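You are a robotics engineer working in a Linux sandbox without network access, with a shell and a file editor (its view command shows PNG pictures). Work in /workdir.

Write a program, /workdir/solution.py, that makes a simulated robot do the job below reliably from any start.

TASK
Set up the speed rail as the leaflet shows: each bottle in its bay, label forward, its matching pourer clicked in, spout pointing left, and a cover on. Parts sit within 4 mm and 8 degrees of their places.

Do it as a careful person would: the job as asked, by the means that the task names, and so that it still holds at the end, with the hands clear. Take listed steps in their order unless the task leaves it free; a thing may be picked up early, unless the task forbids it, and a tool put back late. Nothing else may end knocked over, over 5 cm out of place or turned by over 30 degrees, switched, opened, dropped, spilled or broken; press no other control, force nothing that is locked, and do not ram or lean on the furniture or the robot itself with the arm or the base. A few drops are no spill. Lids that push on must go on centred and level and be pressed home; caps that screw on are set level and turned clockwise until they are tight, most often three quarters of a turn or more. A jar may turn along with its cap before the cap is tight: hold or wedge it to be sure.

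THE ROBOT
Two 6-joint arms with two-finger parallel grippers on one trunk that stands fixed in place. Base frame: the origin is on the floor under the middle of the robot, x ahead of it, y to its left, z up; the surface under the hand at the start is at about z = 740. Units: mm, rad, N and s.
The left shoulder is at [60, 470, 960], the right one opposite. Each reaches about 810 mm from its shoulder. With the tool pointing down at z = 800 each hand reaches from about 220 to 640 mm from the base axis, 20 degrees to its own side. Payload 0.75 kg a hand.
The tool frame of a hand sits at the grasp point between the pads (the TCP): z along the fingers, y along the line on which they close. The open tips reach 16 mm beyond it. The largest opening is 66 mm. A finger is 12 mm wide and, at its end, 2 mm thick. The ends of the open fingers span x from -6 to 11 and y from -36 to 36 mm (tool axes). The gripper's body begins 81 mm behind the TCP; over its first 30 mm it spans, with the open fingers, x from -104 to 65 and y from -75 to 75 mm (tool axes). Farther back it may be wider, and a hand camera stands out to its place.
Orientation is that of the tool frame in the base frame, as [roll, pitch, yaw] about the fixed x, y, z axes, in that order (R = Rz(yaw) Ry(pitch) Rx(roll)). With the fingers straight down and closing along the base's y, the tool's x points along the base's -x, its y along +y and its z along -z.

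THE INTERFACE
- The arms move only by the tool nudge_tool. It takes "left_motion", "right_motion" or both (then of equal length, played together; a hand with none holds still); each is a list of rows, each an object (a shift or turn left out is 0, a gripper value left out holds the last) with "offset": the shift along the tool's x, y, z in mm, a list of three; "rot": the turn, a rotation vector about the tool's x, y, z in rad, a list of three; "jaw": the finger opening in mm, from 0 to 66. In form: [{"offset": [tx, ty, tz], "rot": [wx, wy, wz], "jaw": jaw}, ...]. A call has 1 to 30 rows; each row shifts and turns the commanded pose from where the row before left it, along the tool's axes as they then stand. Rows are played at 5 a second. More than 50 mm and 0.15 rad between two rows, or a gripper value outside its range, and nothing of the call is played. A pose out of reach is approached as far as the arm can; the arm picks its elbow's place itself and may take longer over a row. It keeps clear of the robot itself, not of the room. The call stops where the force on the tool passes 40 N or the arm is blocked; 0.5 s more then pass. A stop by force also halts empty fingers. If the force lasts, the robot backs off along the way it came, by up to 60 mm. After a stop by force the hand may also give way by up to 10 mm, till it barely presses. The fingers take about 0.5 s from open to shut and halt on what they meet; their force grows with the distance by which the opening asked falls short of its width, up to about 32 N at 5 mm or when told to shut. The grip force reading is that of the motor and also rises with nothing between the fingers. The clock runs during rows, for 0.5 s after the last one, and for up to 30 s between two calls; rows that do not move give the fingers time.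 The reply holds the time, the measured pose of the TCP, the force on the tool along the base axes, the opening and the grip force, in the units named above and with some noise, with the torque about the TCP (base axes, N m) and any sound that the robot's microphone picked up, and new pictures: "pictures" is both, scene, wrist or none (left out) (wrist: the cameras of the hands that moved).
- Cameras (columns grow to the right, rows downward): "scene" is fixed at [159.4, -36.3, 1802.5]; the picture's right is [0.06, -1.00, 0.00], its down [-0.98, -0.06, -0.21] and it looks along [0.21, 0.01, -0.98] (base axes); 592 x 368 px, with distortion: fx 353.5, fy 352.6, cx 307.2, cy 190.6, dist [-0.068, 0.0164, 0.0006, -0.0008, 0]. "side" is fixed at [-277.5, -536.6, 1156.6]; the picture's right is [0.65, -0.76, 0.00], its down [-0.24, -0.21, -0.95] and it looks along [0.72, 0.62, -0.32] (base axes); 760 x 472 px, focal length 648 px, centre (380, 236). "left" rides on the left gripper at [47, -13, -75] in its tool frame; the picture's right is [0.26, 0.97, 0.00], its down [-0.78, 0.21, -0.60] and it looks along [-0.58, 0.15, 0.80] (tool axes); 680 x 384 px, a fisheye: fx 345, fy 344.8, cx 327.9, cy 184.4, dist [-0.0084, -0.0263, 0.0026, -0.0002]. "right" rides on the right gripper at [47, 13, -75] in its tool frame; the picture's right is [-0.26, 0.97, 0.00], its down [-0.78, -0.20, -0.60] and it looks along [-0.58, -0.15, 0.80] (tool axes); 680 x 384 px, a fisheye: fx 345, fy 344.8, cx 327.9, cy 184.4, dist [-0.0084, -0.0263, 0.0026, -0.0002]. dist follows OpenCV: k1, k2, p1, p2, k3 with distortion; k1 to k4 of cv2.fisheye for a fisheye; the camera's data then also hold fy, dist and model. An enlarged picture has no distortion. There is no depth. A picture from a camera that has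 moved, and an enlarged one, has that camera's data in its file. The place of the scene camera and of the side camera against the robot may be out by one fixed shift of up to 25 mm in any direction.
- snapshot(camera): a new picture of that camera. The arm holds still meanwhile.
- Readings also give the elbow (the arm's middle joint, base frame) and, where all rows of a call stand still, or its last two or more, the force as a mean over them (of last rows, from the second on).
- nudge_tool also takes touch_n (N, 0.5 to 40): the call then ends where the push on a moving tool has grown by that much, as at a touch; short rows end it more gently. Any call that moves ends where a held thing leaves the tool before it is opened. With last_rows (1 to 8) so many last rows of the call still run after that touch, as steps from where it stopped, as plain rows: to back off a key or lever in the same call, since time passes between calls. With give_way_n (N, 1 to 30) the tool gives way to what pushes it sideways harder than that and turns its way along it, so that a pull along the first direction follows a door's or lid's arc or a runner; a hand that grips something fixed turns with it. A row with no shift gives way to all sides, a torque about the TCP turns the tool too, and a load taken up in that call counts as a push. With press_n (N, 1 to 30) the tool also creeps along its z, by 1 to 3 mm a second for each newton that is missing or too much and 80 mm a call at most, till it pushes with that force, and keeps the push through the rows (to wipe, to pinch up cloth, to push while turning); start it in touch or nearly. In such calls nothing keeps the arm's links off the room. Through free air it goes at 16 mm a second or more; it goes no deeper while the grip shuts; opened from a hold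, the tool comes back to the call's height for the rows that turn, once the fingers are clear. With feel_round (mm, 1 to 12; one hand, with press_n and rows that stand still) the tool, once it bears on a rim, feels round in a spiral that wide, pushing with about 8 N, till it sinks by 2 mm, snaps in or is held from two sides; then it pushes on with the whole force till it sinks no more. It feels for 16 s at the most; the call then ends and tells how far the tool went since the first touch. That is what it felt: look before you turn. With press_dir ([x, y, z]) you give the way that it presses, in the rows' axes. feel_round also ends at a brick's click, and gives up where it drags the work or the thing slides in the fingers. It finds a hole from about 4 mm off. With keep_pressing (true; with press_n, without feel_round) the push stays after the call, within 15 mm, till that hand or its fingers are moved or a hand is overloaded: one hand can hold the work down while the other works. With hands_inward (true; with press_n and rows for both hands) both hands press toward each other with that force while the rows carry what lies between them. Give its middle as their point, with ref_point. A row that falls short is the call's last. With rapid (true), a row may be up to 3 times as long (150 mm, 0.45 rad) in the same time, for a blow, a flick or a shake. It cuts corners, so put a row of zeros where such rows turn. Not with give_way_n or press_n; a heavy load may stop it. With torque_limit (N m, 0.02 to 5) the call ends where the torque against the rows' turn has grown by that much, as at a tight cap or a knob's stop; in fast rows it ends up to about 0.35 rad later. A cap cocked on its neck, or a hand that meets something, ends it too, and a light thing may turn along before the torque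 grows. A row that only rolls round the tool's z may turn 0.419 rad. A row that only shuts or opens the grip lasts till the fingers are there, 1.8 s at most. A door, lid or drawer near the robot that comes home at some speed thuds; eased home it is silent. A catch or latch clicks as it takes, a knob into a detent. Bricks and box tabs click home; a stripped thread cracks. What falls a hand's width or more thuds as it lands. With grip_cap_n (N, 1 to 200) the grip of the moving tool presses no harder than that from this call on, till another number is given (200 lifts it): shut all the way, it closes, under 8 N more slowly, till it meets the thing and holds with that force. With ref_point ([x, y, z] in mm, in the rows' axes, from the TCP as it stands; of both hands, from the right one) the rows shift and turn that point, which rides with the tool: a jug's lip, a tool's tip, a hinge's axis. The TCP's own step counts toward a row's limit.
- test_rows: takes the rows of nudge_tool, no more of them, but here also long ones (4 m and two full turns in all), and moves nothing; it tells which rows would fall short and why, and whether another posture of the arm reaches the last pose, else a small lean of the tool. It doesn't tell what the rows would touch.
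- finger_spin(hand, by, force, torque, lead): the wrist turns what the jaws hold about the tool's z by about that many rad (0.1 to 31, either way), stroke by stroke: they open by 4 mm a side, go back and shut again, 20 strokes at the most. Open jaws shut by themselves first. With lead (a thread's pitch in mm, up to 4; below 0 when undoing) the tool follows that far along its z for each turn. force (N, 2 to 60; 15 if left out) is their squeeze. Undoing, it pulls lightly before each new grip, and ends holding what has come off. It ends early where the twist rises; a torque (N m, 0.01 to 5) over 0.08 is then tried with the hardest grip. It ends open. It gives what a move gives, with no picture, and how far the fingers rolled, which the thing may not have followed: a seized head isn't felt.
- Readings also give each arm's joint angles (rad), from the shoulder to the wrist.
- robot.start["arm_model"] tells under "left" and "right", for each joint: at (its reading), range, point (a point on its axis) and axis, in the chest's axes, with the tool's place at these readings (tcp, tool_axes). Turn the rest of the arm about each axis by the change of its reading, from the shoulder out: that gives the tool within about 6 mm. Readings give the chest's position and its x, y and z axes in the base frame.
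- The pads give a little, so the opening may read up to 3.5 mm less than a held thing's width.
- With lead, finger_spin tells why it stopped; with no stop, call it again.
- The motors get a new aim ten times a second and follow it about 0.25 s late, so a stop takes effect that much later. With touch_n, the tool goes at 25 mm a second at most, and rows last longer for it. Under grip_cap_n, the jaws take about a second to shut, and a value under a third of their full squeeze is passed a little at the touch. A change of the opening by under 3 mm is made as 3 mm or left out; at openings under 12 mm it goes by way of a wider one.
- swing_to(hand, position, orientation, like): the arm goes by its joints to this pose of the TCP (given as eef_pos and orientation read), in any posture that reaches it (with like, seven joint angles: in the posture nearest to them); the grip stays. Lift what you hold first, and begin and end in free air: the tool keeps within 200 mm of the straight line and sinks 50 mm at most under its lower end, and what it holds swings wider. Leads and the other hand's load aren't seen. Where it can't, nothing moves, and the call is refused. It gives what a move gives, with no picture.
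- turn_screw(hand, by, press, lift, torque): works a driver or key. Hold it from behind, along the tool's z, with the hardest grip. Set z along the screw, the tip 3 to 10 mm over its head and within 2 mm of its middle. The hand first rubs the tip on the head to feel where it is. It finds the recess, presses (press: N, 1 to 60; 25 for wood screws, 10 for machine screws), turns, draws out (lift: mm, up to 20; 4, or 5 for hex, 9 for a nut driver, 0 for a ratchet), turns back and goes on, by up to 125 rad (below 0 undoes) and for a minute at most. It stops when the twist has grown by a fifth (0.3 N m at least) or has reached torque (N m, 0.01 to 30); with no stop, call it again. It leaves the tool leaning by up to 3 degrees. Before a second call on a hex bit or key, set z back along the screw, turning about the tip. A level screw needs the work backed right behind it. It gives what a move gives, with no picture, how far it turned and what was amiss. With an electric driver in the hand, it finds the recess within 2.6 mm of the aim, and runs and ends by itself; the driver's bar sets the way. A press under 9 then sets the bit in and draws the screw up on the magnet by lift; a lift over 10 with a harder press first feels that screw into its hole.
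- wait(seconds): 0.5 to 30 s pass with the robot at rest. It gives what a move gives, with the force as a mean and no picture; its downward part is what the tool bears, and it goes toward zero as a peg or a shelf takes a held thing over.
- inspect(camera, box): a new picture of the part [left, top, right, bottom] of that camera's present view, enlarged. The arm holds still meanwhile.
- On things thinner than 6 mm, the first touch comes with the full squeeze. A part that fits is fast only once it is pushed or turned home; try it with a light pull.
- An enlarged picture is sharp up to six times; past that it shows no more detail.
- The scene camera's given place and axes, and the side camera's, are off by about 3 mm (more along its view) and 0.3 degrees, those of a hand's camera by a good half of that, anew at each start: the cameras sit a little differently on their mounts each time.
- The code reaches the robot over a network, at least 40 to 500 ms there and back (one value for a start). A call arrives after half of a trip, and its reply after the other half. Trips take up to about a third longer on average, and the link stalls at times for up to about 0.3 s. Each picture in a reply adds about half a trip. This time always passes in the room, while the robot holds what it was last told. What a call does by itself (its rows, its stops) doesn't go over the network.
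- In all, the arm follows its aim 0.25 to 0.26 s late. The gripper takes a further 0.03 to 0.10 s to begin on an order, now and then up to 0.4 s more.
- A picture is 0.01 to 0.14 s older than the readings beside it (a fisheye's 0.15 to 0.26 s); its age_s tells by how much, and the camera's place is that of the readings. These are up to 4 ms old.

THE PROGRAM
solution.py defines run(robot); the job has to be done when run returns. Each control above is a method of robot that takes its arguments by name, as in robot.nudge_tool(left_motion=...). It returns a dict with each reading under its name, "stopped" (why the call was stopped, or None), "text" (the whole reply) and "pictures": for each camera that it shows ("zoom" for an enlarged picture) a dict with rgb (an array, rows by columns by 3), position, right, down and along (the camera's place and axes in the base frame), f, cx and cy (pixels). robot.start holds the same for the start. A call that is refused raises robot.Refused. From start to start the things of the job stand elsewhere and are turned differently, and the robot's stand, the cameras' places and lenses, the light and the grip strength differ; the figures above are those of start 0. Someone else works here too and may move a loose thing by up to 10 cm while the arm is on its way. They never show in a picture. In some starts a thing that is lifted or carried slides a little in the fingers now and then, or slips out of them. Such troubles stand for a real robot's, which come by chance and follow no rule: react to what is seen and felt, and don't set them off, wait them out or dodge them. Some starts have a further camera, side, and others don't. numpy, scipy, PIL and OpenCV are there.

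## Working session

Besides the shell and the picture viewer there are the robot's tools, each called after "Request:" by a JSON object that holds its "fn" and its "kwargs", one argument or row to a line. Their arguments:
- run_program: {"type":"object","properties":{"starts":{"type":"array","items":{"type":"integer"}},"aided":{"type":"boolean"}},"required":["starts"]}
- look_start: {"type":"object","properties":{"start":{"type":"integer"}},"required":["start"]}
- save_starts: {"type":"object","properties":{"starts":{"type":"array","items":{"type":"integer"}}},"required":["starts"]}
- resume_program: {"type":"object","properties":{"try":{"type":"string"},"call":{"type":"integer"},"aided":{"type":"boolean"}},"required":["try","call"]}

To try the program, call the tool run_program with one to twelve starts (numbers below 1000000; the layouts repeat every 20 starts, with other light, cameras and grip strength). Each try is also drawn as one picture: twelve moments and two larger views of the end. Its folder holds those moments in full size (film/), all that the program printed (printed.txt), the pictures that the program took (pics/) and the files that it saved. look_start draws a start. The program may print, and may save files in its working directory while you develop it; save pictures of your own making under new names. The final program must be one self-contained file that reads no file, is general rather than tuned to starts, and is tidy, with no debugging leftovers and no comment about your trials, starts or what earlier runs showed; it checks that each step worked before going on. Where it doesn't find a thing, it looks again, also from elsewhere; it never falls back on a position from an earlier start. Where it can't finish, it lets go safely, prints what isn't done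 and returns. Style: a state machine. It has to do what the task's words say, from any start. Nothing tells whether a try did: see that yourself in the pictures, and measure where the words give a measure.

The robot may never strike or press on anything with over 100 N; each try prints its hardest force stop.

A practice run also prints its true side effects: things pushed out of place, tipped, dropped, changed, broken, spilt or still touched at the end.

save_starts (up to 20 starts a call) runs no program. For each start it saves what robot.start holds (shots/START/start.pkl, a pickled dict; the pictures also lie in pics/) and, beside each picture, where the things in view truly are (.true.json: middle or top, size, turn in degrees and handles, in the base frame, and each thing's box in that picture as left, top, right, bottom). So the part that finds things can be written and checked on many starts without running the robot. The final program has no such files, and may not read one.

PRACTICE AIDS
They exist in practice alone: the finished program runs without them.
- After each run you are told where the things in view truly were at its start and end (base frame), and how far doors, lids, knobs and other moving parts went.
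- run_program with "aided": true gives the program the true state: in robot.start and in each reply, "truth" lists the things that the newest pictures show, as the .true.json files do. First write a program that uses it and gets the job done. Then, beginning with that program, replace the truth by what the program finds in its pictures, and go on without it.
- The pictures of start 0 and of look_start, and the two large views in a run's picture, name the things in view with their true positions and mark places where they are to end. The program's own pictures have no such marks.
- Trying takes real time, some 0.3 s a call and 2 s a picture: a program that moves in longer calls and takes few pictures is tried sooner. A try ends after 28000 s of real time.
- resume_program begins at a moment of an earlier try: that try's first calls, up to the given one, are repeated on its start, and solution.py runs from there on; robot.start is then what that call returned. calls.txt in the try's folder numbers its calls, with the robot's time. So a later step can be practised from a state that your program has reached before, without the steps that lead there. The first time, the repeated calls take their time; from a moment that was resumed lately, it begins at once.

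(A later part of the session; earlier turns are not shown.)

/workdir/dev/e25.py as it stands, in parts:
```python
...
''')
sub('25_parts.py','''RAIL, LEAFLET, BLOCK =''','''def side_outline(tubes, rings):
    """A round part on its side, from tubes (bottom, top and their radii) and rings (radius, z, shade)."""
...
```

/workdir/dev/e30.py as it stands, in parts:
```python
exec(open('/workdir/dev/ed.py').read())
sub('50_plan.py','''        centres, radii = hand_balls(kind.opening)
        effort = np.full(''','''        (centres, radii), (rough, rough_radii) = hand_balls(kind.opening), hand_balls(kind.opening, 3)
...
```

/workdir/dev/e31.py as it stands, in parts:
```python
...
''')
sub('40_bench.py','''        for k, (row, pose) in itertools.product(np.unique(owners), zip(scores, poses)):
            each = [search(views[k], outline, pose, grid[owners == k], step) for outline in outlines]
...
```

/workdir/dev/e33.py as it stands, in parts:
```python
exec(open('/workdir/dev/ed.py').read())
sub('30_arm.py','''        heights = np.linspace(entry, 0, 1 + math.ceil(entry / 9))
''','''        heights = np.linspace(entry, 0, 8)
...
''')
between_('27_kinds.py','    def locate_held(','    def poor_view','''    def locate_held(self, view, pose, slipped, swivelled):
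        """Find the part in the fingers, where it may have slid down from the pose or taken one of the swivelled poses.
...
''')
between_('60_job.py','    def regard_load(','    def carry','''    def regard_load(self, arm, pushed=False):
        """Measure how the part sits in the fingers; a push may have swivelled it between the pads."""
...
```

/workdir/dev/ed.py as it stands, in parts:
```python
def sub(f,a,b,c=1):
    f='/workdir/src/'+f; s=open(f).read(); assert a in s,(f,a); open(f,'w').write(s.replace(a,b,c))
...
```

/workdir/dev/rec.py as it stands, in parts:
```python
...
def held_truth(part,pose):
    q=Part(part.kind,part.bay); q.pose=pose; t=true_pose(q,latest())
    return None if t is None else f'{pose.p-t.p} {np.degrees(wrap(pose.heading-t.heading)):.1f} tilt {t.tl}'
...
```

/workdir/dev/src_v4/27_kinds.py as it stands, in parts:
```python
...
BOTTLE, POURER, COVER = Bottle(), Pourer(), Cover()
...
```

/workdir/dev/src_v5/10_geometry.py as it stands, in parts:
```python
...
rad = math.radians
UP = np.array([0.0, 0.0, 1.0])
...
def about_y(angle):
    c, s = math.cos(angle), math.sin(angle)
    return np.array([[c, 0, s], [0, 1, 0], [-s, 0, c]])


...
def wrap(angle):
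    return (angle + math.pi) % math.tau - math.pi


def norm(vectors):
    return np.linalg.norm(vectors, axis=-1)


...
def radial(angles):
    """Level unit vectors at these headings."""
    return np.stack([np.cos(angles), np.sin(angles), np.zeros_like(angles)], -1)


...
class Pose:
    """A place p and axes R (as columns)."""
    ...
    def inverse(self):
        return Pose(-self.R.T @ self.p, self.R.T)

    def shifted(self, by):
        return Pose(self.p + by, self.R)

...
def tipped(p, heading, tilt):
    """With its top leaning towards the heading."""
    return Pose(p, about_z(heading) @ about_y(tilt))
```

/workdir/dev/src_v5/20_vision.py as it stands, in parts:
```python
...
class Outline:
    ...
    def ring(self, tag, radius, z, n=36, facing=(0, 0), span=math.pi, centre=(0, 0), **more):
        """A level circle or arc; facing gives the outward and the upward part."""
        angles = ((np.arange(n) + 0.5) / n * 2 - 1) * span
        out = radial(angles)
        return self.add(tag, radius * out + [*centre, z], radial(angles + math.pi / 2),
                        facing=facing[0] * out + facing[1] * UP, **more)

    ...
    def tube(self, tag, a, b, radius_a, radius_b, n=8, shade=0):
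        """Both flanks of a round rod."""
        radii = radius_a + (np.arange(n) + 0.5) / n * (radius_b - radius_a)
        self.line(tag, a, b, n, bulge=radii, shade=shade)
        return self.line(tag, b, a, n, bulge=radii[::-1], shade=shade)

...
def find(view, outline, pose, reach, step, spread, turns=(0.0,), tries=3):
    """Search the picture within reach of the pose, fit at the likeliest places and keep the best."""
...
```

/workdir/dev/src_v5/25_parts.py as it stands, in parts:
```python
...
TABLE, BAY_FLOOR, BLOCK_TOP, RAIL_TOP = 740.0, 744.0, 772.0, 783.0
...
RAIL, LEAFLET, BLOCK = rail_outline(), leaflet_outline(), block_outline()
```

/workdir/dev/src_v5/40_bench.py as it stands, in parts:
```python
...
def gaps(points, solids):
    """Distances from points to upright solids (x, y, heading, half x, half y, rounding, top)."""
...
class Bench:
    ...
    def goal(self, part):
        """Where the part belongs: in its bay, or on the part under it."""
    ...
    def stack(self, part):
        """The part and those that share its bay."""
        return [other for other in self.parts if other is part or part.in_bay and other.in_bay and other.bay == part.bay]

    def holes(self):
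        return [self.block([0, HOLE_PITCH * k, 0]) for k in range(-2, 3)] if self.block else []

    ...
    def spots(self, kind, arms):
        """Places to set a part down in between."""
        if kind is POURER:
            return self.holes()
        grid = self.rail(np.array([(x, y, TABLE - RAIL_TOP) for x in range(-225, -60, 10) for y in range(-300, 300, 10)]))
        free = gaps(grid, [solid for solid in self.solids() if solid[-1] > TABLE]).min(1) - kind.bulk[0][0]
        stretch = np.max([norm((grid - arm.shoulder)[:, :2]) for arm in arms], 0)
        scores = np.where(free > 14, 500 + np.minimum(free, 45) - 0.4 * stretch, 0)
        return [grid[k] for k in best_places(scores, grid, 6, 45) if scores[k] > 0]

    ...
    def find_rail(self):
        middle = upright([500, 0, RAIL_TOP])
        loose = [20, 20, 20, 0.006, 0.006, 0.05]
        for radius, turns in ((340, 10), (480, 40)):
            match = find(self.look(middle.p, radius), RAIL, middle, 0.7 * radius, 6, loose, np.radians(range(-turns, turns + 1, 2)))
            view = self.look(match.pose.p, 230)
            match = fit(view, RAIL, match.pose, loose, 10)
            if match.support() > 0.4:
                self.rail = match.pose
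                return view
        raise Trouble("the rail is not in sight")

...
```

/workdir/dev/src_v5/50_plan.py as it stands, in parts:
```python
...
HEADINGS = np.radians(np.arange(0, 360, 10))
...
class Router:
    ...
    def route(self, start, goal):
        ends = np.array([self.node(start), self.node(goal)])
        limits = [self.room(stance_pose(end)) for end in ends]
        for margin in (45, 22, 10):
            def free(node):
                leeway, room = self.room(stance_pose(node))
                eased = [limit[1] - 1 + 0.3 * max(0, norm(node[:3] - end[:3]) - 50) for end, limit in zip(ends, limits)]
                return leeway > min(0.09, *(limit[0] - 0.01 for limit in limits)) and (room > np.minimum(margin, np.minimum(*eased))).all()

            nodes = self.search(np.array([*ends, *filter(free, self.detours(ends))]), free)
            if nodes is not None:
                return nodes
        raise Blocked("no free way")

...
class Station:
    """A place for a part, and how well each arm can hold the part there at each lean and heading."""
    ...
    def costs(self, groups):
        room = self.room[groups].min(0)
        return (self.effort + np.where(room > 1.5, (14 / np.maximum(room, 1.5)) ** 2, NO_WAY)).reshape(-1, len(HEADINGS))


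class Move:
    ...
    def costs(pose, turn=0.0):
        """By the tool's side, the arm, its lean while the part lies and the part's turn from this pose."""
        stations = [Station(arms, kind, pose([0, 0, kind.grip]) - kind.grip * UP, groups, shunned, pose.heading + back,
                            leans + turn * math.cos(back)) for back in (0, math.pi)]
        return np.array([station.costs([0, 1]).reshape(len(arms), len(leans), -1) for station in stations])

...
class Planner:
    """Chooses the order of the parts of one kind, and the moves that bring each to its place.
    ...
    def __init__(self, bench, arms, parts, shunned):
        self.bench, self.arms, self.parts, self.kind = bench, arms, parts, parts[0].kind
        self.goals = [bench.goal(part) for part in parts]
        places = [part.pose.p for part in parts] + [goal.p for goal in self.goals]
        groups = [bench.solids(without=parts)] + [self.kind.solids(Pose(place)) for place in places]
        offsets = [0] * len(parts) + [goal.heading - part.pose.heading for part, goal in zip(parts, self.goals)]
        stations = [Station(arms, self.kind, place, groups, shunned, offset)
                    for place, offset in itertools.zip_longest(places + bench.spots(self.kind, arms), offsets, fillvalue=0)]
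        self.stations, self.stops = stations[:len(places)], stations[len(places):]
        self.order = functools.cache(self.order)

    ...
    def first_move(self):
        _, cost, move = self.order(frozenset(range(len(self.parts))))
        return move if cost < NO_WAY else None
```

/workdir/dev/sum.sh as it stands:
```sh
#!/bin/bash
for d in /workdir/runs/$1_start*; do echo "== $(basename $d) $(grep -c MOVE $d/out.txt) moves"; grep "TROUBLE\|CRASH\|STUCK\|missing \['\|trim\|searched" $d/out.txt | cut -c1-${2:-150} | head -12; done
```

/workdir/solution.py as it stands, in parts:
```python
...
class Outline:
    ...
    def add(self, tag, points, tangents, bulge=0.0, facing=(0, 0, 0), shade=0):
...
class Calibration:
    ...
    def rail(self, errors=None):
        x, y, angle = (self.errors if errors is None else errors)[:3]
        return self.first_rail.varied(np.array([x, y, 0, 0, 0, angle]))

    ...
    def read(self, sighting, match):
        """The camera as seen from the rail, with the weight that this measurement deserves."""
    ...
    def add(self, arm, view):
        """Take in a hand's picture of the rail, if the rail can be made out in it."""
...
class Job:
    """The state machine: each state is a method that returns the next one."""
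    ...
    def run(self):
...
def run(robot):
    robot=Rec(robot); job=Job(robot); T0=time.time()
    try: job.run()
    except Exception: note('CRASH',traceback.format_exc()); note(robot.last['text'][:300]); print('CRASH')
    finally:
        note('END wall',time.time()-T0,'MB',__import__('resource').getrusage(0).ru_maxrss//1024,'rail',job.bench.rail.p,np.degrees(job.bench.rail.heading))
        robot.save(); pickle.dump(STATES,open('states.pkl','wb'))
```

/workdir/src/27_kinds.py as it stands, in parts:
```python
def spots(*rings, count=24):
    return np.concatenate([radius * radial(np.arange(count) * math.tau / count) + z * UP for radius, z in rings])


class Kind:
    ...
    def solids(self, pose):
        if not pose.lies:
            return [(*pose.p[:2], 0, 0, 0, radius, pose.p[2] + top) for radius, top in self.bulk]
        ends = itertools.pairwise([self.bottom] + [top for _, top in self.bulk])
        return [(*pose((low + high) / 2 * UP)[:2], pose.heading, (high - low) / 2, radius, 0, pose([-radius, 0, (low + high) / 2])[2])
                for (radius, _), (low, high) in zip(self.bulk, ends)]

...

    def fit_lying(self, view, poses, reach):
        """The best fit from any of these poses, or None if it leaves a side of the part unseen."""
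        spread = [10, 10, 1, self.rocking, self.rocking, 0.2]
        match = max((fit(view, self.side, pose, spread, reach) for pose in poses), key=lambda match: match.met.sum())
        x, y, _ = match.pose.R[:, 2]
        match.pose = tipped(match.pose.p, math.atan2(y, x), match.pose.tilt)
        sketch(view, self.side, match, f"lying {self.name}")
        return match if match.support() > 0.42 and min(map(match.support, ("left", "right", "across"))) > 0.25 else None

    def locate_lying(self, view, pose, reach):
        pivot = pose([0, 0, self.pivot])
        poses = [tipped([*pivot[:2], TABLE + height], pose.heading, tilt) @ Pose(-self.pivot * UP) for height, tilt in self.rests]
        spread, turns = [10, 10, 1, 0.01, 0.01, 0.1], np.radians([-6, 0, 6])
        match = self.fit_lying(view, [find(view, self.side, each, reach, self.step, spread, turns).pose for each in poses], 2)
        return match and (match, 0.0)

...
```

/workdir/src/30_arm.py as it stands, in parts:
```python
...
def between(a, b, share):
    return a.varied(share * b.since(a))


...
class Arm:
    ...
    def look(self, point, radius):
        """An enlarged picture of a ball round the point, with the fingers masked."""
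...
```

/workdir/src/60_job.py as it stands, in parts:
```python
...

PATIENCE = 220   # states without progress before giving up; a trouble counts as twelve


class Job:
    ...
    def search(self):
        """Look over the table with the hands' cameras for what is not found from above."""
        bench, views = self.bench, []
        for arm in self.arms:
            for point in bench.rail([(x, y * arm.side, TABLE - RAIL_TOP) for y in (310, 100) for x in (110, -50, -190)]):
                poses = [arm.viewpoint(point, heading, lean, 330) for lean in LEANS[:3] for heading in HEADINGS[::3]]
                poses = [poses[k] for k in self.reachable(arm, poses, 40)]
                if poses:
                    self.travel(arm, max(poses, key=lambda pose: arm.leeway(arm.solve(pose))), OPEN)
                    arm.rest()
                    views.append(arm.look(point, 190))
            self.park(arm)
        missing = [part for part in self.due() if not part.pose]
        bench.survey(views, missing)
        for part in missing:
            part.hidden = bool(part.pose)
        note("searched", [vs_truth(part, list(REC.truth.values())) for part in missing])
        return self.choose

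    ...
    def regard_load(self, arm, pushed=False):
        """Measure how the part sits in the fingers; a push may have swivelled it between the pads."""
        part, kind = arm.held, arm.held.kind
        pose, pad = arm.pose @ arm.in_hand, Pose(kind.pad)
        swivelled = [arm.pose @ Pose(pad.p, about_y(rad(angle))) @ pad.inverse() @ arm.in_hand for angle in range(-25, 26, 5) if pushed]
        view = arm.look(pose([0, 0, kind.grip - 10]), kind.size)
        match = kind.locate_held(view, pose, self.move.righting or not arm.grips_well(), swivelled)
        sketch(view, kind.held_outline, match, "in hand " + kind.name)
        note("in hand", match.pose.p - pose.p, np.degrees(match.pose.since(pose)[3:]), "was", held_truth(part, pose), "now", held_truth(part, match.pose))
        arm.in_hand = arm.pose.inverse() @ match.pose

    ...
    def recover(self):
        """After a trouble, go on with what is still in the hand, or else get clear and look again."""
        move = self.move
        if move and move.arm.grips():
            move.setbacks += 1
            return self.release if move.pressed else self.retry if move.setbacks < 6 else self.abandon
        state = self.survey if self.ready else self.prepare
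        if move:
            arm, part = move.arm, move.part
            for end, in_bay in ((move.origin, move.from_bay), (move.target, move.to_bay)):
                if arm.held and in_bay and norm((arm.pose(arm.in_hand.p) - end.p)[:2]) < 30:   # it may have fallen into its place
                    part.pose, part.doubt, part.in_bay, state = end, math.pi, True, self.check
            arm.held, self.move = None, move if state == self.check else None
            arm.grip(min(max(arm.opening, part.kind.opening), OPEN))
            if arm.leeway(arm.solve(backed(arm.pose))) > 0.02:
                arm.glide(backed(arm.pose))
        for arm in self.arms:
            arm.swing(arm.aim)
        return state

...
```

Request:
{"fn": "run_program", "kwargs": {
  "starts": [24,25,26,27,28,29],
  "aided": true
}}

```text
start 24: the program ran to its end; ended at 1353 s after 1088 calls; force stops 0; side effects: none; picture: runs/038_start24/film.png
truly, at the start (base frame, mm): gin batch bottle middle [610.0, -226.0, 820.0], turned -145.0 degrees; dust cover middle [436.0, 47.0, 771.0], turned 86.0 degrees; rum batch bottle middle [461.0, 434.0, 820.0], turned 100.0 degrees; dust cover middle [397.0, -52.0, 771.0], turned -167.0 degrees; lime batch bottle middle [445.0, -242.0, 820.0], turned 157.0 degrees; dust cover middle [309.0, 5.0, 771.0], turned 89.0 degrees; syrup batch bottle middle [622.0, 440.0, 820.0], turned 167.0 degrees; dust cover middle [490.0, -171.0, 771.0], turned 99.0 degrees; berry batch bottle middle [365.0, 423.0, 820.0], turned 14.0 degrees; dust cover middle [400.0, -116.0, 771.0], turned 117.0 degrees; blue pourer middle [351.0, 197.0, 789.0], turned -55.0 degrees; red pourer middle [360.0, 93.0, 789.0], turned -135.0 degrees; green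 pourer middle [341.0, 300.0, 789.0], turned -10.0 degrees; yellow pourer middle [346.0, 249.0, 789.0], turned -85.0 degrees; purple pourer middle [356.0, 145.0, 789.0], turned -105.0 degrees; pourer block middle [351.0, 197.0, 756.0], turned -85.0 degrees
truly, at the end (base frame, mm): gin batch bottle middle [562.0, 260.0, 824.0], turned -89.0 degrees; dust cover middle [562.0, 260.0, 938.0], turned 85.0 degrees; rum batch bottle middle [559.0, 176.0, 824.0], turned -91.0 degrees; dust cover middle [561.0, 90.0, 938.0], turned -107.0 degrees; lime batch bottle middle [561.0, 90.0, 824.0], turned -91.0 degrees; dust cover middle [558.0, 177.0, 938.0], turned 89.0 degrees; syrup batch bottle middle [561.0, 4.0, 824.0], turned -90.0 degrees; dust cover middle [561.0, -81.0, 938.0], turned 59.0 degrees; berry batch bottle middle [561.0, -81.0, 824.0], turned -90.0 degrees; dust cover middle [561.0, 3.0, 938.0], turned 156.0 degrees; blue pourer middle [562.0, 260.0, 921.0], turned -91.0 degrees; red pourer middle [559.0, 176.0, 921.0], turned -89.0 degrees; green pourer middle [561.0, 90.0, 921.0], turned -90.0 degrees; yellow pourer middle [561.0, 4.0, 921.0], turned -89.0 degrees; purple pourer middle [561.0, -81.0, 921.0], turned -86.0 degrees; ice strainer middle [350.0, 700.0, 765.0], turned 90.0 degrees

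start 25: the program ran to its end; ended at 1195 s after 1005 calls; force stops 0; side effects: none; picture: runs/038_start25/film.png
truly, at the start (base frame, mm): gin batch bottle middle [596.0, -290.0, 820.0], turned 33.0 degrees; dust cover middle [266.0, 21.0, 771.0], turned 95.0 degrees; rum batch bottle middle [475.0, 316.0, 820.0], turned 130.0 degrees; dust cover middle [278.0, -60.0, 771.0], turned -104.0 degrees; lime batch bottle middle [481.0, -308.0, 820.0], turned 155.0 degrees; dust cover middle [395.0, -251.0, 771.0], turned 89.0 degrees; syrup batch bottle middle [635.0, 265.0, 820.0], turned -121.0 degrees; dust cover middle [306.0, -173.0, 771.0], turned 62.0 degrees; berry batch bottle middle [276.0, 344.0, 820.0], turned 103.0 degrees; dust cover middle [400.0, -347.0, 771.0], turned 18.0 degrees; blue pourer middle [392.0, 9.0, 789.0], turned -66.0 degrees; red pourer middle [382.0, -94.0, 789.0], turned -146.0 degrees; green pourer middle [403.0, 113.0, 789.0], turned -21.0 degrees; yellow pourer middle [398.0, 61.0, 789.0], turned -96.0 degrees; purple pourer middle [387.0, -42.0, 789.0], turned -116.0 degrees; pourer block middle [392.0, 9.0, 756.0], turned -96.0 degrees
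truly, at the end (base frame, mm): gin batch bottle middle [509.0, 162.0, 824.0], turned -90.0 degrees; dust cover middle [509.0, 162.0, 938.0], turned 145.0 degrees; rum batch bottle middle [508.0, 73.0, 824.0], turned -91.0 degrees; dust cover middle [508.0, 74.0, 938.0], turned -74.0 degrees; lime batch bottle middle [509.0, -10.0, 824.0], turned -90.0 degrees; dust cover middle [511.0, -97.0, 938.0], turned 159.0 degrees; syrup batch bottle middle [511.0, -96.0, 824.0], turned -91.0 degrees; dust cover middle [509.0, -10.0, 938.0], turned 152.0 degrees; berry batch bottle middle [509.0, -180.0, 824.0], turned -91.0 degrees; dust cover middle [509.0, -179.0, 938.0], turned -2.0 degrees; blue pourer middle [509.0, 162.0, 921.0], turned -88.0 degrees; red pourer middle [508.0, 73.0, 921.0], turned -87.0 degrees; green pourer middle [509.0, -10.0, 921.0], turned -90.0 degrees; yellow pourer middle [511.0, -96.0, 921.0], turned -90.0 degrees; purple pourer middle [509.0, -180.0, 921.0], turned -90.0 degrees; ice strainer middle [300.0, 600.0, 765.0], turned 90.0 degrees

start 26: the program ran to its end; ended at 1354 s after 988 calls; force stops 0; side effects: none; picture: runs/038_start26/film.png
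truly, at the start (base frame, mm): gin batch bottle middle [614.0, -291.0, 820.0], turned 135.0 degrees; dust cover middle [376.0, -135.0, 771.0], turned 86.0 degrees; rum batch bottle middle [374.0, 339.0, 820.0], turned 89.0 degrees; dust cover middle [231.0, -40.0, 771.0], turned -179.0 degrees; lime batch bottle middle [482.0, -279.0, 820.0], turned -36.0 degrees; dust cover middle [367.0, -56.0, 771.0], turned -147.0 degrees; syrup batch bottle middle [577.0, 372.0, 820.0], turned 2.0 degrees; dust cover middle [308.0, -161.0, 771.0], turned 75.0 degrees; berry batch bottle middle [293.0, 397.0, 820.0], turned -67.0 degrees; dust cover middle [348.0, -293.0, 771.0], turned -147.0 degrees; blue pourer middle [315.0, 160.0, 789.0], turned -66.0 degrees; red pourer middle [305.0, 57.0, 789.0], turned -146.0 degrees; green pourer middle [325.0, 264.0, 789.0], turned -21.0 degrees; yellow pourer middle [320.0, 212.0, 789.0], turned -96.0 degrees; purple pourer middle [310.0, 109.0, 789.0], turned -116.0 degrees; pourer block middle [315.0, 160.0, 756.0], turned -96.0 degrees
truly, at the end (base frame, mm): gin batch bottle middle [462.0, 209.0, 824.0], turned -90.0 degrees; dust cover middle [461.0, 38.0, 938.0], turned 115.0 degrees; rum batch bottle middle [462.0, 125.0, 824.0], turned -90.0 degrees; dust cover middle [462.0, 208.0, 938.0], turned -110.0 degrees; lime batch bottle middle [461.0, 38.0, 824.0], turned -90.0 degrees; dust cover middle [462.0, 125.0, 938.0], turned -150.0 degrees; syrup batch bottle middle [462.0, -43.0, 824.0], turned -89.0 degrees; dust cover middle [463.0, -43.0, 938.0], turned 135.0 degrees; berry batch bottle middle [463.0, -129.0, 824.0], turned -90.0 degrees; dust cover middle [462.0, -128.0, 938.0], turned 163.0 degrees; blue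 pourer middle [462.0, 209.0, 921.0], turned -92.0 degrees; red pourer middle [462.0, 125.0, 921.0], turned -91.0 degrees; green pourer middle [461.0, 38.0, 921.0], turned -90.0 degrees; yellow pourer middle [462.0, -43.0, 921.0], turned -91.0 degrees; purple pourer middle [463.0, -129.0, 921.0], turned -89.0 degrees; ice strainer middle [250.0, 650.0, 765.0], turned 90.0 degrees
truly, parts that move: light switch rocker turns from -7 (shut) to 7 (open) degrees: 7 at the start, 7 to 7 on the way, 7 at the end
pick: the rum cover is not where it was

start 27: the program ran to its end; ended at 1337 s after 1078 calls; force stops 0; side effects: none; picture: runs/038_start27/film.png
truly, at the start (base frame, mm): gin batch bottle middle [644.0, -185.0, 820.0], turned -144.0 degrees; dust cover middle [323.0, 98.0, 771.0], turned 69.0 degrees; rum batch bottle middle [350.0, 307.0, 820.0], turned -104.0 degrees; dust cover middle [309.0, -43.0, 771.0], turned 176.0 degrees; lime batch bottle middle [512.0, -210.0, 820.0], turned -163.0 degrees; dust cover middle [373.0, 17.0, 771.0], turned 102.0 degrees; syrup batch bottle middle [608.0, 392.0, 820.0], turned 96.0 degrees; dust cover middle [297.0, -123.0, 771.0], turned 49.0 degrees; berry batch bottle middle [314.0, 409.0, 820.0], turned -48.0 degrees; dust cover middle [286.0, -205.0, 771.0], turned -150.0 degrees; blue pourer middle [239.0, 183.0, 789.0], turned -64.0 degrees; red pourer middle [231.0, 79.0, 789.0], turned -144.0 degrees; green pourer middle [247.0, 287.0, 789.0], turned -19.0 degrees; yellow pourer middle [243.0, 235.0, 789.0], turned -94.0 degrees; purple pourer middle [235.0, 131.0, 789.0], turned -114.0 degrees; pourer block middle [239.0, 183.0, 756.0], turned -94.0 degrees
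truly, at the end (base frame, mm): gin batch bottle middle [462.0, 260.0, 824.0], turned -89.0 degrees; dust cover middle [461.0, 261.0, 938.0], turned 69.0 degrees; rum batch bottle middle [461.0, 174.0, 824.0], turned -90.0 degrees; dust cover middle [461.0, 90.0, 938.0], turned 176.0 degrees; lime batch bottle middle [461.0, 90.0, 824.0], turned -91.0 degrees; dust cover middle [462.0, 174.0, 938.0], turned 103.0 degrees; syrup batch bottle middle [460.0, 6.0, 824.0], turned -90.0 degrees; dust cover middle [460.0, 6.0, 938.0], turned 89.0 degrees; berry batch bottle middle [460.0, -80.0, 824.0], turned -91.0 degrees; dust cover middle [460.0, -80.0, 938.0], turned -103.0 degrees; blue pourer middle [462.0, 260.0, 921.0], turned -90.0 degrees; red pourer middle [461.0, 174.0, 921.0], turned -89.0 degrees; green pourer middle [461.0, 90.0, 921.0], turned -91.0 degrees; yellow pourer middle [460.0, 6.0, 921.0], turned -91.0 degrees; purple pourer middle [460.0, -80.0, 921.0], turned -90.0 degrees; ice strainer middle [250.0, 700.0, 765.0], turned 90.0 degrees
check: the lime bottle does not sit right yet
check: the gin bottle does not sit right yet
check: the syrup bottle does not sit right yet

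start 28: the program ran to its end; ended at 1257 s after 991 calls; force stops 0; side effects: none; picture: runs/038_start28/film.png
truly, at the start (base frame, mm): gin batch bottle middle [569.0, -274.0, 820.0], turned 94.0 degrees; dust cover middle [262.0, -121.0, 771.0], turned 110.0 degrees; rum batch bottle middle [382.0, 271.0, 820.0], turned -13.0 degrees; dust cover middle [324.0, -136.0, 771.0], turned -41.0 degrees; lime batch bottle middle [469.0, -298.0, 820.0], turned 164.0 degrees; dust cover middle [231.0, -213.0, 771.0], turned 85.0 degrees; syrup batch bottle middle [517.0, 287.0, 820.0], turned -140.0 degrees; dust cover middle [395.0, -281.0, 771.0], turned 146.0 degrees; berry batch bottle middle [294.0, 334.0, 820.0], turned 106.0 degrees; dust cover middle [262.0, -290.0, 771.0], turned -131.0 degrees; blue pourer middle [290.0, 82.0, 789.0], turned -45.0 degrees; red pourer middle [316.0, -19.0, 789.0], turned -125.0 degrees; green pourer middle [264.0, 183.0, 789.0], turned 0.0 degrees; yellow pourer middle [277.0, 133.0, 789.0], turned -75.0 degrees; purple pourer middle [303.0, 32.0, 789.0], turned -95.0 degrees; pourer block middle [290.0, 82.0, 756.0], turned -75.0 degrees
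truly, at the end (base frame, mm): gin batch bottle middle [460.0, 160.0, 824.0], turned -91.0 degrees; dust cover middle [460.0, 160.0, 938.0], turned 108.0 degrees; rum batch bottle middle [460.0, 76.0, 824.0], turned -90.0 degrees; dust cover middle [459.0, 76.0, 938.0], turned -2.0 degrees; lime batch bottle middle [462.0, -10.0, 824.0], turned -90.0 degrees; dust cover middle [463.0, -9.0, 938.0], turned -20.0 degrees; syrup batch bottle middle [462.0, -94.0, 824.0], turned -91.0 degrees; dust cover middle [462.0, -94.0, 938.0], turned 106.0 degrees; berry batch bottle middle [460.0, -181.0, 824.0], turned -90.0 degrees; dust cover middle [460.0, -180.0, 938.0], turned -170.0 degrees; blue pourer middle [460.0, 160.0, 921.0], turned -90.0 degrees; red pourer middle [460.0, 76.0, 921.0], turned -86.0 degrees; green pourer middle [462.0, -10.0, 921.0], turned -89.0 degrees; yellow pourer middle [462.0, -94.0, 921.0], turned -89.0 degrees; purple pourer middle [460.0, -181.0, 921.0], turned -89.0 degrees; ice strainer middle [250.0, 600.0, 765.0], turned 90.0 degrees
truly, parts that move: light switch rocker turns from -7 (shut) to 7 (open) degrees: 7 at the start, 7 to 7 on the way, 7 at the end
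check: the syrup bottle does not sit right yet

start 29: the program ran to its end; ended at 1547 s after 964 calls; force stops 0; side effects: none; picture: runs/038_start29/film.png
truly, at the start (base frame, mm): gin batch bottle middle [608.0, -285.0, 820.0], turned -75.0 degrees; dust cover middle [323.0, -64.0, 771.0], turned 88.0 degrees; rum batch bottle middle [411.0, 319.0, 820.0], turned -154.0 degrees; dust cover middle [388.0, -77.0, 771.0], turned 16.0 degrees; lime batch bottle middle [483.0, -247.0, 820.0], turned -2.0 degrees; dust cover middle [266.0, -62.0, 771.0], turned 57.0 degrees; syrup batch bottle middle [704.0, 420.0, 820.0], turned -99.0 degrees; dust cover middle [317.0, -222.0, 771.0], turned 69.0 degrees; berry batch bottle middle [316.0, 394.0, 820.0], turned 128.0 degrees; dust cover middle [391.0, -261.0, 771.0], turned 118.0 degrees; blue pourer middle [322.0, 130.0, 789.0], turned -37.0 degrees; red pourer middle [362.0, 34.0, 789.0], turned -117.0 degrees; green pourer middle [282.0, 226.0, 789.0], turned 8.0 degrees; yellow pourer middle [302.0, 178.0, 789.0], turned -67.0 degrees; purple pourer middle [342.0, 82.0, 789.0], turned -87.0 degrees; pourer block middle [322.0, 130.0, 756.0], turned -67.0 degrees
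truly, at the end (base frame, mm): gin batch bottle middle [511.0, 210.0, 824.0], turned -90.0 degrees; dust cover middle [511.0, 124.0, 938.0], turned 99.0 degrees; rum batch bottle middle [510.0, 124.0, 824.0], turned -90.0 degrees; dust cover middle [511.0, 40.0, 938.0], turned 47.0 degrees; lime batch bottle middle [511.0, 40.0, 824.0], turned -90.0 degrees; dust cover middle [511.0, 210.0, 938.0], turned 57.0 degrees; syrup batch bottle middle [509.0, -44.0, 824.0], turned -90.0 degrees; dust cover middle [509.0, -44.0, 938.0], turned 130.0 degrees; berry batch bottle middle [510.0, -129.0, 824.0], turned -91.0 degrees; dust cover middle [510.0, -129.0, 938.0], turned 67.0 degrees; blue pourer middle [511.0, 210.0, 921.0], turned -90.0 degrees; red pourer middle [510.0, 124.0, 921.0], turned -89.0 degrees; green pourer middle [511.0, 40.0, 921.0], turned -92.0 degrees; yellow pourer middle [509.0, -44.0, 921.0], turned -91.0 degrees; purple pourer middle [510.0, -129.0, 921.0], turned -89.0 degrees; ice strainer middle [300.0, 650.0, 765.0], turned 90.0 degrees
```

```bash
cd /workdir; dev/sum.sh 038; grep -h "\] block" runs/038*/out.txt
```

```text
== 038_start24 26 moves
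== 038_start25 23 moves
[578] trim 4.76 [ 0.09 -0.32 -0.86  0.   -0.01  0.  ] [13.  -9.6  1.6]
== 038_start26 25 moves
[737] TROUBLE pick the rum cover is not where it was  
== 038_start27 25 moves
[137] TROUBLE check the lime bottle does not sit right yet  
[331] TROUBLE check the gin bottle does not sit right yet  
[530] TROUBLE check the syrup bottle does not sit right yet  
== 038_start28 23 moves
[136] TROUBLE check the syrup bottle does not sit right yet  
== 038_start29 22 moves
[711] block [ 1.26 -0.06  1.84] [ 2.34 -4.86  1.87]
[558] block [-0.19 -0.71  1.48] [ 4.52 -2.86  1.53]
```

```bash
cd /workdir; cat > dev/head.txt <<'E'
"""Sets up the speed rail: the bottles into their bays, then the pourers, then the covers.

Parts are found by fitting their outlines to enlarged pictures, roughly from the overhead camera
and closely from the hands. The arms' readings and the cameras are first calibrated on the rail.
`Job` is the state machine; for each trip of a part it runs

    survey -> choose -> (examine) -> pick -> carry -> insert -> (trim) -> press -> release -> check

and any step that fails leads to `recover`. Units: mm, rad and N, in the base frame.
"""

E
cat > dev/final.py <<'E'
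import glob,re,ast,builtins,collections
src=''.join(open(f).read() for f in sorted(glob.glob('/workdir/src/[0-9]*.py')))
lines=[l for l in src.split('\n') if not re.match(r'\s*(note|sketch|keep)\(',l)]
out=open('/workdir/dev/head.txt').read()+'\n'.join(lines).rstrip('\n')+'\n\n\ndef run(robot):\n    Job(robot).run()\n'
open('/workdir/solution.py','w').write(out); T=ast.parse(out)
loads=collections.Counter(n.id for n in ast.walk(T) if isinstance(n,ast.Name) and isinstance(n.ctx,ast.Load))
attrs=collections.Counter(n.attr for n in ast.walk(T) if isinstance(n,ast.Attribute) and isinstance(n.ctx,ast.Load))
defs=set(dir(builtins))
for n in ast.walk(T):
    if isinstance(n,(ast.FunctionDef,ast.ClassDef)):
        defs.add(n.name)
        if not loads[n.name] and not attrs[n.name] and not n.name.startswith('__') and n.name!='run': print('unused def',n.name)
    if isinstance(n,ast.Name) and isinstance(n.ctx,ast.Store):
        defs.add(n.id)
        if not loads[n.id] and not attrs[n.id] and n.id!='_': print('unused name',n.id,n.lineno)
    if isinstance(n,ast.Attribute) and isinstance(n.ctx,ast.Store) and not attrs[n.attr]: print('unused attr',n.attr,n.lineno)
    if isinstance(n,ast.arg): defs.add(n.arg)
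    if isinstance(n,ast.ExceptHandler): defs.add(n.name)
    if isinstance(n,ast.alias):
        nm=n.asname or n.name; defs.add(nm)
        if not loads[nm]: print('unused import',nm)
    if isinstance(n,ast.FunctionDef):
        st={m.id for m in ast.walk(n) if isinstance(m,ast.Name) and isinstance(m.ctx,ast.Store)}; ld={m.id for m in ast.walk(n) if isinstance(m,ast.Name) and isinstance(m.ctx,ast.Load)}
        for x in st-ld-{'_'}: print('unused local',x,'in',n.name)
        for x in {a.arg for a in n.args.args}-ld-{'self'}: print('unused arg',x,'in',n.name,n.lineno)
print('undefined',set(loads)-defs); L=out.split('\n'); print(len(L),'lines; longest',sorted(((len(l),i+1) for i,l in enumerate(L)),reverse=True)[:14])
E
python3 dev/final.py; python3 -c "import solution"; grep -n -i "truth\|debug\|pickle\|open(" solution.py
```

```text
unused arg points in colour_odds 572
unused arg view in colour_odds 572
unused arg match in doubt_of 642
unused arg view in doubt_of 642
unused arg bay in turn_of 649
unused arg part in sits_right 676
unused arg pose in colour_misfits 679
unused arg view in colour_misfits 679
unused local part in regard_load
undefined set()
1926 lines; longest [(144, 1794), (139, 1342), (136, 1764), (136, 1205), (135, 1754), (134, 1701), (134, 507), (133, 1221), (132, 1226), (132, 1167), (130, 1867), (130, 1726), (130, 547), (127, 1752)]
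```

```bash
cd /workdir; awk 'length>122 {print NR": "$0}' solution.py
```

```text
446:     outline.tube("spout", (-2, 0, 19), bend - 3 * UP, 4.65, 3.9, 8).tube("spout", bend + 3 * along, SPOUT_TIP, 3.7, 2.55, 12)
465:     return outline.ring("back", 15.6, 1.95, 30, facing=(-1, 0), shade=-1).ring("back", 15.6, 6, 30, facing=(-1, 0), shade=1)
507:         return [(*pose((low + high) / 2 * UP)[:2], pose.heading, (high - low) / 2, radius, 0, pose([-radius, 0, (low + high) / 2])[2])
547:         poses = [tipped([*pivot[:2], TABLE + height], pose.heading, tilt) @ Pose(-self.pivot * UP) for height, tilt in self.rests]
549:         match = self.fit_lying(view, [find(view, self.side, each, reach, self.step, spread, turns).pose for each in poses], 2)
558:         outline, spread = (turned, [2, 2, 2, 0.06, 0.06, 0.002]) if slipped else (self.held_outline, [2, 2, 2, *self.in_grip])
953:         stages = [between(start, goal, share) for share in np.linspace(0, 1, 1 + math.ceil(norm(goal.p - start.p) / step))]
1167:             match = find(self.look(middle.p, radius), RAIL, middle, 0.7 * radius, 6, loose, np.radians(range(-turns, turns + 1, 2)))
1205:         grid = self.rail(np.array([(x, y, TABLE - RAIL_TOP) for x in range(-295, 260, step) for y in range(-420, kind.leftmost, step)]))
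1221:         found = [(view, fit(view, kind.plain, poses[0], self.LEVEL, 4)) for score, view, poses in places if score > kind.least_score]
1226:         poses = [tipped(height * UP, heading, tilt) @ Pose(-kind.pivot * UP) for height, tilt in kind.rests for heading in HEADINGS]
1243:         poses = {parts[column]: found[row][0] for row, column in zip(*linear_sum_assignment(costs)) if costs[row, column] < 1}
1342:                 return leeway > min(0.09, *(limit[0] - 0.01 for limit in limits)) and (room > np.minimum(margin, np.minimum(*eased))).all()
1486:                     for place, offset in itertools.zip_longest(places + bench.spots(self.kind, arms), offsets, fillvalue=0)]
1573:         return [k for k, pose in enumerate(poses) if arm.leeway(arm.solve(pose)) > 0.1 and router.room(pose)[1].min() > clear]
1596:         hiding = gaps(np.linspace(point, eyes, 20), self.bench.solids(self.bench.stack(part))).min((0, 2), initial=99) < 15
1701:         move = next(filter(None, rightings), None) or standing and Planner(self.bench, self.arms, standing, self.shunned).first_move()
1726:         if kind.facing and not part.studied and max(3 * part.doubt, abs(wrap(part.pose.heading - move.origin.heading))) > rad(10):
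1752:         ahead = np.interp(tilts, np.radians([35, 90]), [55 + radius, 0]) + BOTTLE.grip * np.sin(tilts) - radius * np.cos(tilts)
1754:         poses = [hold.shifted((x - BOTTLE.grip) * radial(move.origin.heading) + (z - radius - 1) * UP) for x, z in zip(ahead, heights)]
1764:         swivelled = [arm.pose @ Pose(pad.p, about_y(rad(angle))) @ pad.inverse() @ arm.in_hand for angle in range(-25, 26, 5) if pushed]
1794:         for tries, shift in enumerate([0 * UP, *2.5 * radial(np.arange(4) * math.tau / 4), *4.5 * radial((np.arange(6) + 0.5) * math.tau / 6)]):
1867:                 if arm.held and in_bay and norm((arm.pose(arm.in_hand.p) - end.p)[:2]) < 30:   # it may have fallen into its place
```

```bash
cd /workdir; cat > dev/e34.py <<'E'
exec(open('/workdir/dev/ed.py').read())
sub('25_parts.py','''4.65, 3.9, 8).tube("spout", bend''','''4.65, 3.9, 8)
    outline.tube("spout", bend''')
sub('25_parts.py','''    return outline.ring("back", 15.6, 1.95, 30, facing=(-1, 0), shade=-1).ring("back"''','''    outline.ring("back", 15.6, 1.95, 30, facing=(-1, 0), shade=-1)
    return outline.ring("back"''')
sub('27_kinds.py','''        return [(*pose((low + high) / 2 * UP)[:2], pose.heading, (high - low) / 2, radius, 0, pose([-radius, 0, (low + high) / 2])[2])
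                for (radius, _), (low, high) in zip(self.bulk, ends)]''','''        pieces = [(radius, (low + high) / 2, (high - low) / 2) for (radius, _), (low, high) in zip(self.bulk, ends)]
        return [(*pose(z * UP)[:2], pose.heading, half, radius, 0, pose([-radius, 0, z])[2]) for radius, z, half in pieces]''')
sub('27_kinds.py','''        pivot = pose([0, 0, self.pivot])
        poses = [tipped([*pivot[:2], TABLE + height], pose.heading, tilt) @ Pose(-self.pivot * UP) for height, tilt in self.rests]
        spread, turns = [10, 10, 1, 0.01, 0.01, 0.1], np.radians([-6, 0, 6])
        match = self.fit_lying(view, [find(view, self.side, each, reach, self.step, spread, turns).pose for each in poses], 2)
''','''        place = [*pose([0, 0, self.pivot])[:2], TABLE]
        spread, turns = [10, 10, 1, 0.01, 0.01, 0.1], np.radians([-6, 0, 6])
        poses = [find(view, self.side, rest.shifted(place), reach, self.step, spread, turns).pose
                 for rest in self.lying_poses(pose.heading)]
        match = self.fit_lying(view, poses, 2)
''')
sub('27_kinds.py','''    def fit_lying(''','''    def lying_poses(self, heading):
        """The ways it lies with its pivot over the origin."""
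        return [tipped(height * UP, heading, tilt) @ Pose(-self.pivot * UP) for height, tilt in self.rests]

    def fit_lying(''')
sub('27_kinds.py','''        outline, spread = (turned, [2, 2, 2, 0.06, 0.06, 0.002]) if slipped else (self.held_outline, [2, 2, 2, *self.in_grip])
''','''        outline = turned if slipped else self.held_outline
        spread = [2, 2, 2, *((0.06, 0.06, 0.002) if slipped else self.in_grip)]
''')
sub('30_arm.py','''        stages = [between(start, goal, share) for share in np.linspace(0, 1, 1 + math.ceil(norm(goal.p - start.p) / step))]
''','''        count = math.ceil(norm(goal.p - start.p) / step)
        stages = [between(start, goal, share) for share in np.linspace(0, 1, count + 1)]
''')
sub('40_bench.py','''        for radius, turns in ((340, 10), (480, 40)):
            match = find(self.look(middle.p, radius), RAIL, middle, 0.7 * radius, 6, loose, np.radians(range(-turns, turns + 1, 2)))
''','''        for radius, turns in ((340, range(-10, 11, 2)), (480, range(-40, 41, 2))):
            match = find(self.look(middle.p, radius), RAIL, middle, 0.7 * radius, 6, loose, np.radians(turns))
''')
sub('40_bench.py','''        grid = self.rail(np.array([(x, y, TABLE - RAIL_TOP) for x in range(-295, 260, step) for y in range(-420, kind.leftmost, step)]))
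''','''        grid = self.on_table(range(-295, 260, step), range(-420, kind.leftmost, step))
''')
sub('40_bench.py','''        grid = self.rail(np.array([(x, y, TABLE - RAIL_TOP) for x in range(-225, -60, 10) for y in range(-300, 300, 10)]))
''','''        grid = self.on_table(range(-225, -60, 10), range(-300, 300, 10))
''')
sub('40_bench.py','''    def holes(self):''','''    def on_table(self, xs, ys):
        """A grid of places on the table, given from the rail's middle."""
        return self.rail([(x, y, TABLE - RAIL_TOP) for x in xs for y in ys])

    def holes(self):''')
sub('40_bench.py','''self.LEVEL, 4)) for score, view, poses in places if score > kind.least_score]''','''self.LEVEL, 4))
                 for score, view, poses in places if score > kind.least_score]''')
sub('40_bench.py','''        poses = [tipped(height * UP, heading, tilt) @ Pose(-kind.pivot * UP) for height, tilt in kind.rests for heading in HEADINGS]
''','''        poses = [pose for heading in HEADINGS for pose in kind.lying_poses(heading)]
''')
sub('40_bench.py','''        poses = {parts[column]: found[row][0] for row, column in zip(*linear_sum_assignment(costs)) if costs[row, column] < 1}
''','''        pairs = zip(*linear_sum_assignment(costs))
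        poses = {parts[column]: found[row][0] for row, column in pairs if costs[row, column] < 1}
''')
sub('50_plan.py','''                return leeway > min(0.09, *(limit[0] - 0.01 for limit in limits)) and (room > np.minimum(margin, np.minimum(*eased))).all()
''','''                return leeway > least_leeway and (room > np.minimum(margin, np.minimum(*eased))).all()
''')
sub('50_plan.py','''        for margin in (45, 22, 10):''','''        least_leeway = min(0.09, *(limit[0] - 0.01 for limit in limits))
        for margin in (45, 22, 10):''')
sub('50_plan.py','''        stations = [Station(arms, self.kind, place, groups, shunned, offset)
                    for place, offset in itertools.zip_longest(places + bench.spots(self.kind, arms), offsets, fillvalue=0)]
        self.stations, self.stops = stations[:len(places)], stations[len(places):]
''','''        self.stations = [Station(arms, self.kind, place, groups, shunned, offset) for place, offset in zip(places, offsets)]
        self.stops = [Station(arms, self.kind, spot, groups, shunned) for spot in bench.spots(self.kind, arms)]
''')
sub('60_job.py','''        return [k for k, pose in enumerate(poses) if arm.leeway''','''        return [k for k, pose in enumerate(poses)
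                if arm.leeway''')
sub('60_job.py','''        hiding = gaps(np.linspace(point, eyes, 20), self.bench.solids(self.bench.stack(part))).min((0, 2), initial=99) < 15
''','''        others = self.bench.solids(without=self.bench.stack(part))
        hiding = gaps(np.linspace(point, eyes, 20), others).min((0, 2), initial=99) < 15
''')
sub('60_job.py','''        move = next(filter(None, rightings), None) or standing and Planner(self.bench, self.arms, standing, self.shunned).first_move()
''','''        move = next(filter(None, rightings), None)
        if standing and not move:
            move = Planner(self.bench, self.arms, standing, self.shunned).first_move()
''')
sub('60_job.py','''        if kind.facing and not part.studied and max(3 * part.doubt, abs(wrap(part.pose.heading - move.origin.heading))) > rad(10):
''','''        surprise = abs(wrap(part.pose.heading - move.origin.heading))
        if kind.facing and not part.studied and max(3 * part.doubt, surprise) > rad(10):
''')
sub('60_job.py','''        ahead = np.interp(tilts, np.radians([35, 90]), [55 + radius, 0]) + BOTTLE.grip * np.sin(tilts) - radius * np.cos(tilts)
''','''        foot = np.interp(tilts, np.radians([35, 90]), [55 + radius, 0])
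        ahead = foot + BOTTLE.grip * (np.sin(tilts) - 1) - radius * np.cos(tilts)
''')
sub('60_job.py','''hold.shifted((x - BOTTLE.grip) * radial(''','''hold.shifted(x * radial(''')
sub('60_job.py','''        part, kind = arm.held, arm.held.kind
        pose, pad = arm.pose @ arm.in_hand, Pose(kind.pad)
        swivelled = [arm.pose @ Pose(pad.p, about_y(rad(angle))) @ pad.inverse() @ arm.in_hand for angle in range(-25, 26, 5) if pushed]
''','''        kind, pose = arm.held.kind, arm.pose @ arm.in_hand
        swivelled = [arm.pose @ Pose(kind.pad, about_y(rad(angle))) @ Pose(kind.pad).inverse() @ arm.in_hand
                     for angle in range(-25, 26, 5) if pushed]
''')
sub('60_job.py','held_truth(part, pose), "now", held_truth(part, match.pose)','held_truth(arm.held, pose), "now", held_truth(arm.held, match.pose)')
sub('60_job.py','''enumerate([0 * UP, *2.5 * radial(np.arange(4) * math.tau / 4), *4.5 * radial((np.arange(6) + 0.5) * math.tau / 6)]):''','''enumerate(PROBES):''')
sub('60_job.py','''a trouble counts as twelve
''','''a trouble counts as twelve
PROBES = [0 * UP, *2.5 * radial(np.radians(range(0, 360, 90))), *4.5 * radial(np.radians(range(30, 360, 60)))]
''')
sub('60_job.py','''            for end, in_bay in ((move.origin, move.from_bay), (move.target, move.to_bay)):
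                if arm.held and in_bay and norm((arm.pose(arm.in_hand.p) - end.p)[:2]) < 30:   # it may have fallen into its place
''','''            for end, in_bay in ((move.origin, move.from_bay), (move.target, move.to_bay)):   # it may have fallen into its place
                if arm.held and in_bay and norm((arm.pose(arm.in_hand.p) - end.p)[:2]) < 30:
''')
sub('60_job.py','''            for point in bench.rail([(x, y * arm.side, TABLE - RAIL_TOP) for y in (310, 100) for x in (110, -50, -190)]):
''','''            for point in bench.on_table((110, -50, -190), (310 * arm.side, 100 * arm.side)):
''')
E
python3 dev/e34.py; python3 dev/final.py | tail -3; python3 -c "import solution"; python3 dev/t33.py 029_start6 | head -9; python3 dev/t27.py 028_start0:c
```

```text
unused arg pose in colour_misfits 687
undefined set()
1948 lines; longest [(128, 1888), (124, 1501), (123, 510), (122, 1192), (122, 416), (121, 1434), (121, 1136), (121, 578), (120, 1769), (120, 1459), (120, 1415), (120, 1357), (120, 917), (120, 819)]
029_start6 [('blue pourer', [380.0, 187.0, 762.0], 67), ('red pourer', [295.0, -114.0, 762.0], 67), ('yellow pourer', [247.0, 214.0, 781.0], 0)]
   stand sc 0.30 sup 0.72 [255. 212. 781.] [ 8. -2. -0.] tilt 0 0.012
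   stand sc 0.27 sup 0.48 [ 297. -112.  781.] [ 2.  2. 19.] tilt 0 0.03
   stand sc 0.26 sup 0.41 [390. 184. 781.] [10. -3. 19.] tilt 0 0.023
   stand sc 0.14 sup 0.17 [ 281. -363.  781.] - tilt 0 0.041
   stand sc 0.12 sup 0.13 [ 392. -365.  781.] - tilt 0 0.043
   lie sc 0.30 sup 0.69 [ 297. -118.  762.] [ 2. -4.  0.] tilt 66 0.023
   lie sc 0.17 sup 0.64 [387. 183. 762.] [ 7. -4. -0.] tilt 68 0.021
   lie sc 0.17 none [253. 210. 757.]
028_start0 dust cover [ 265. -186.  757.] h -60 tilt 90 None 5s
028_start0 dust cover [ 405. -233.  757.] h -165 tilt 90 ('right', array([-165.,  -20.]), array([ 299., -108.,  740.]), '') 5s
028_start0 dust cover [368. 193. 757.] h -94 tilt 90 ('left', array([86., 50.]), array([308.,  52., 740.]), '') 5s
```

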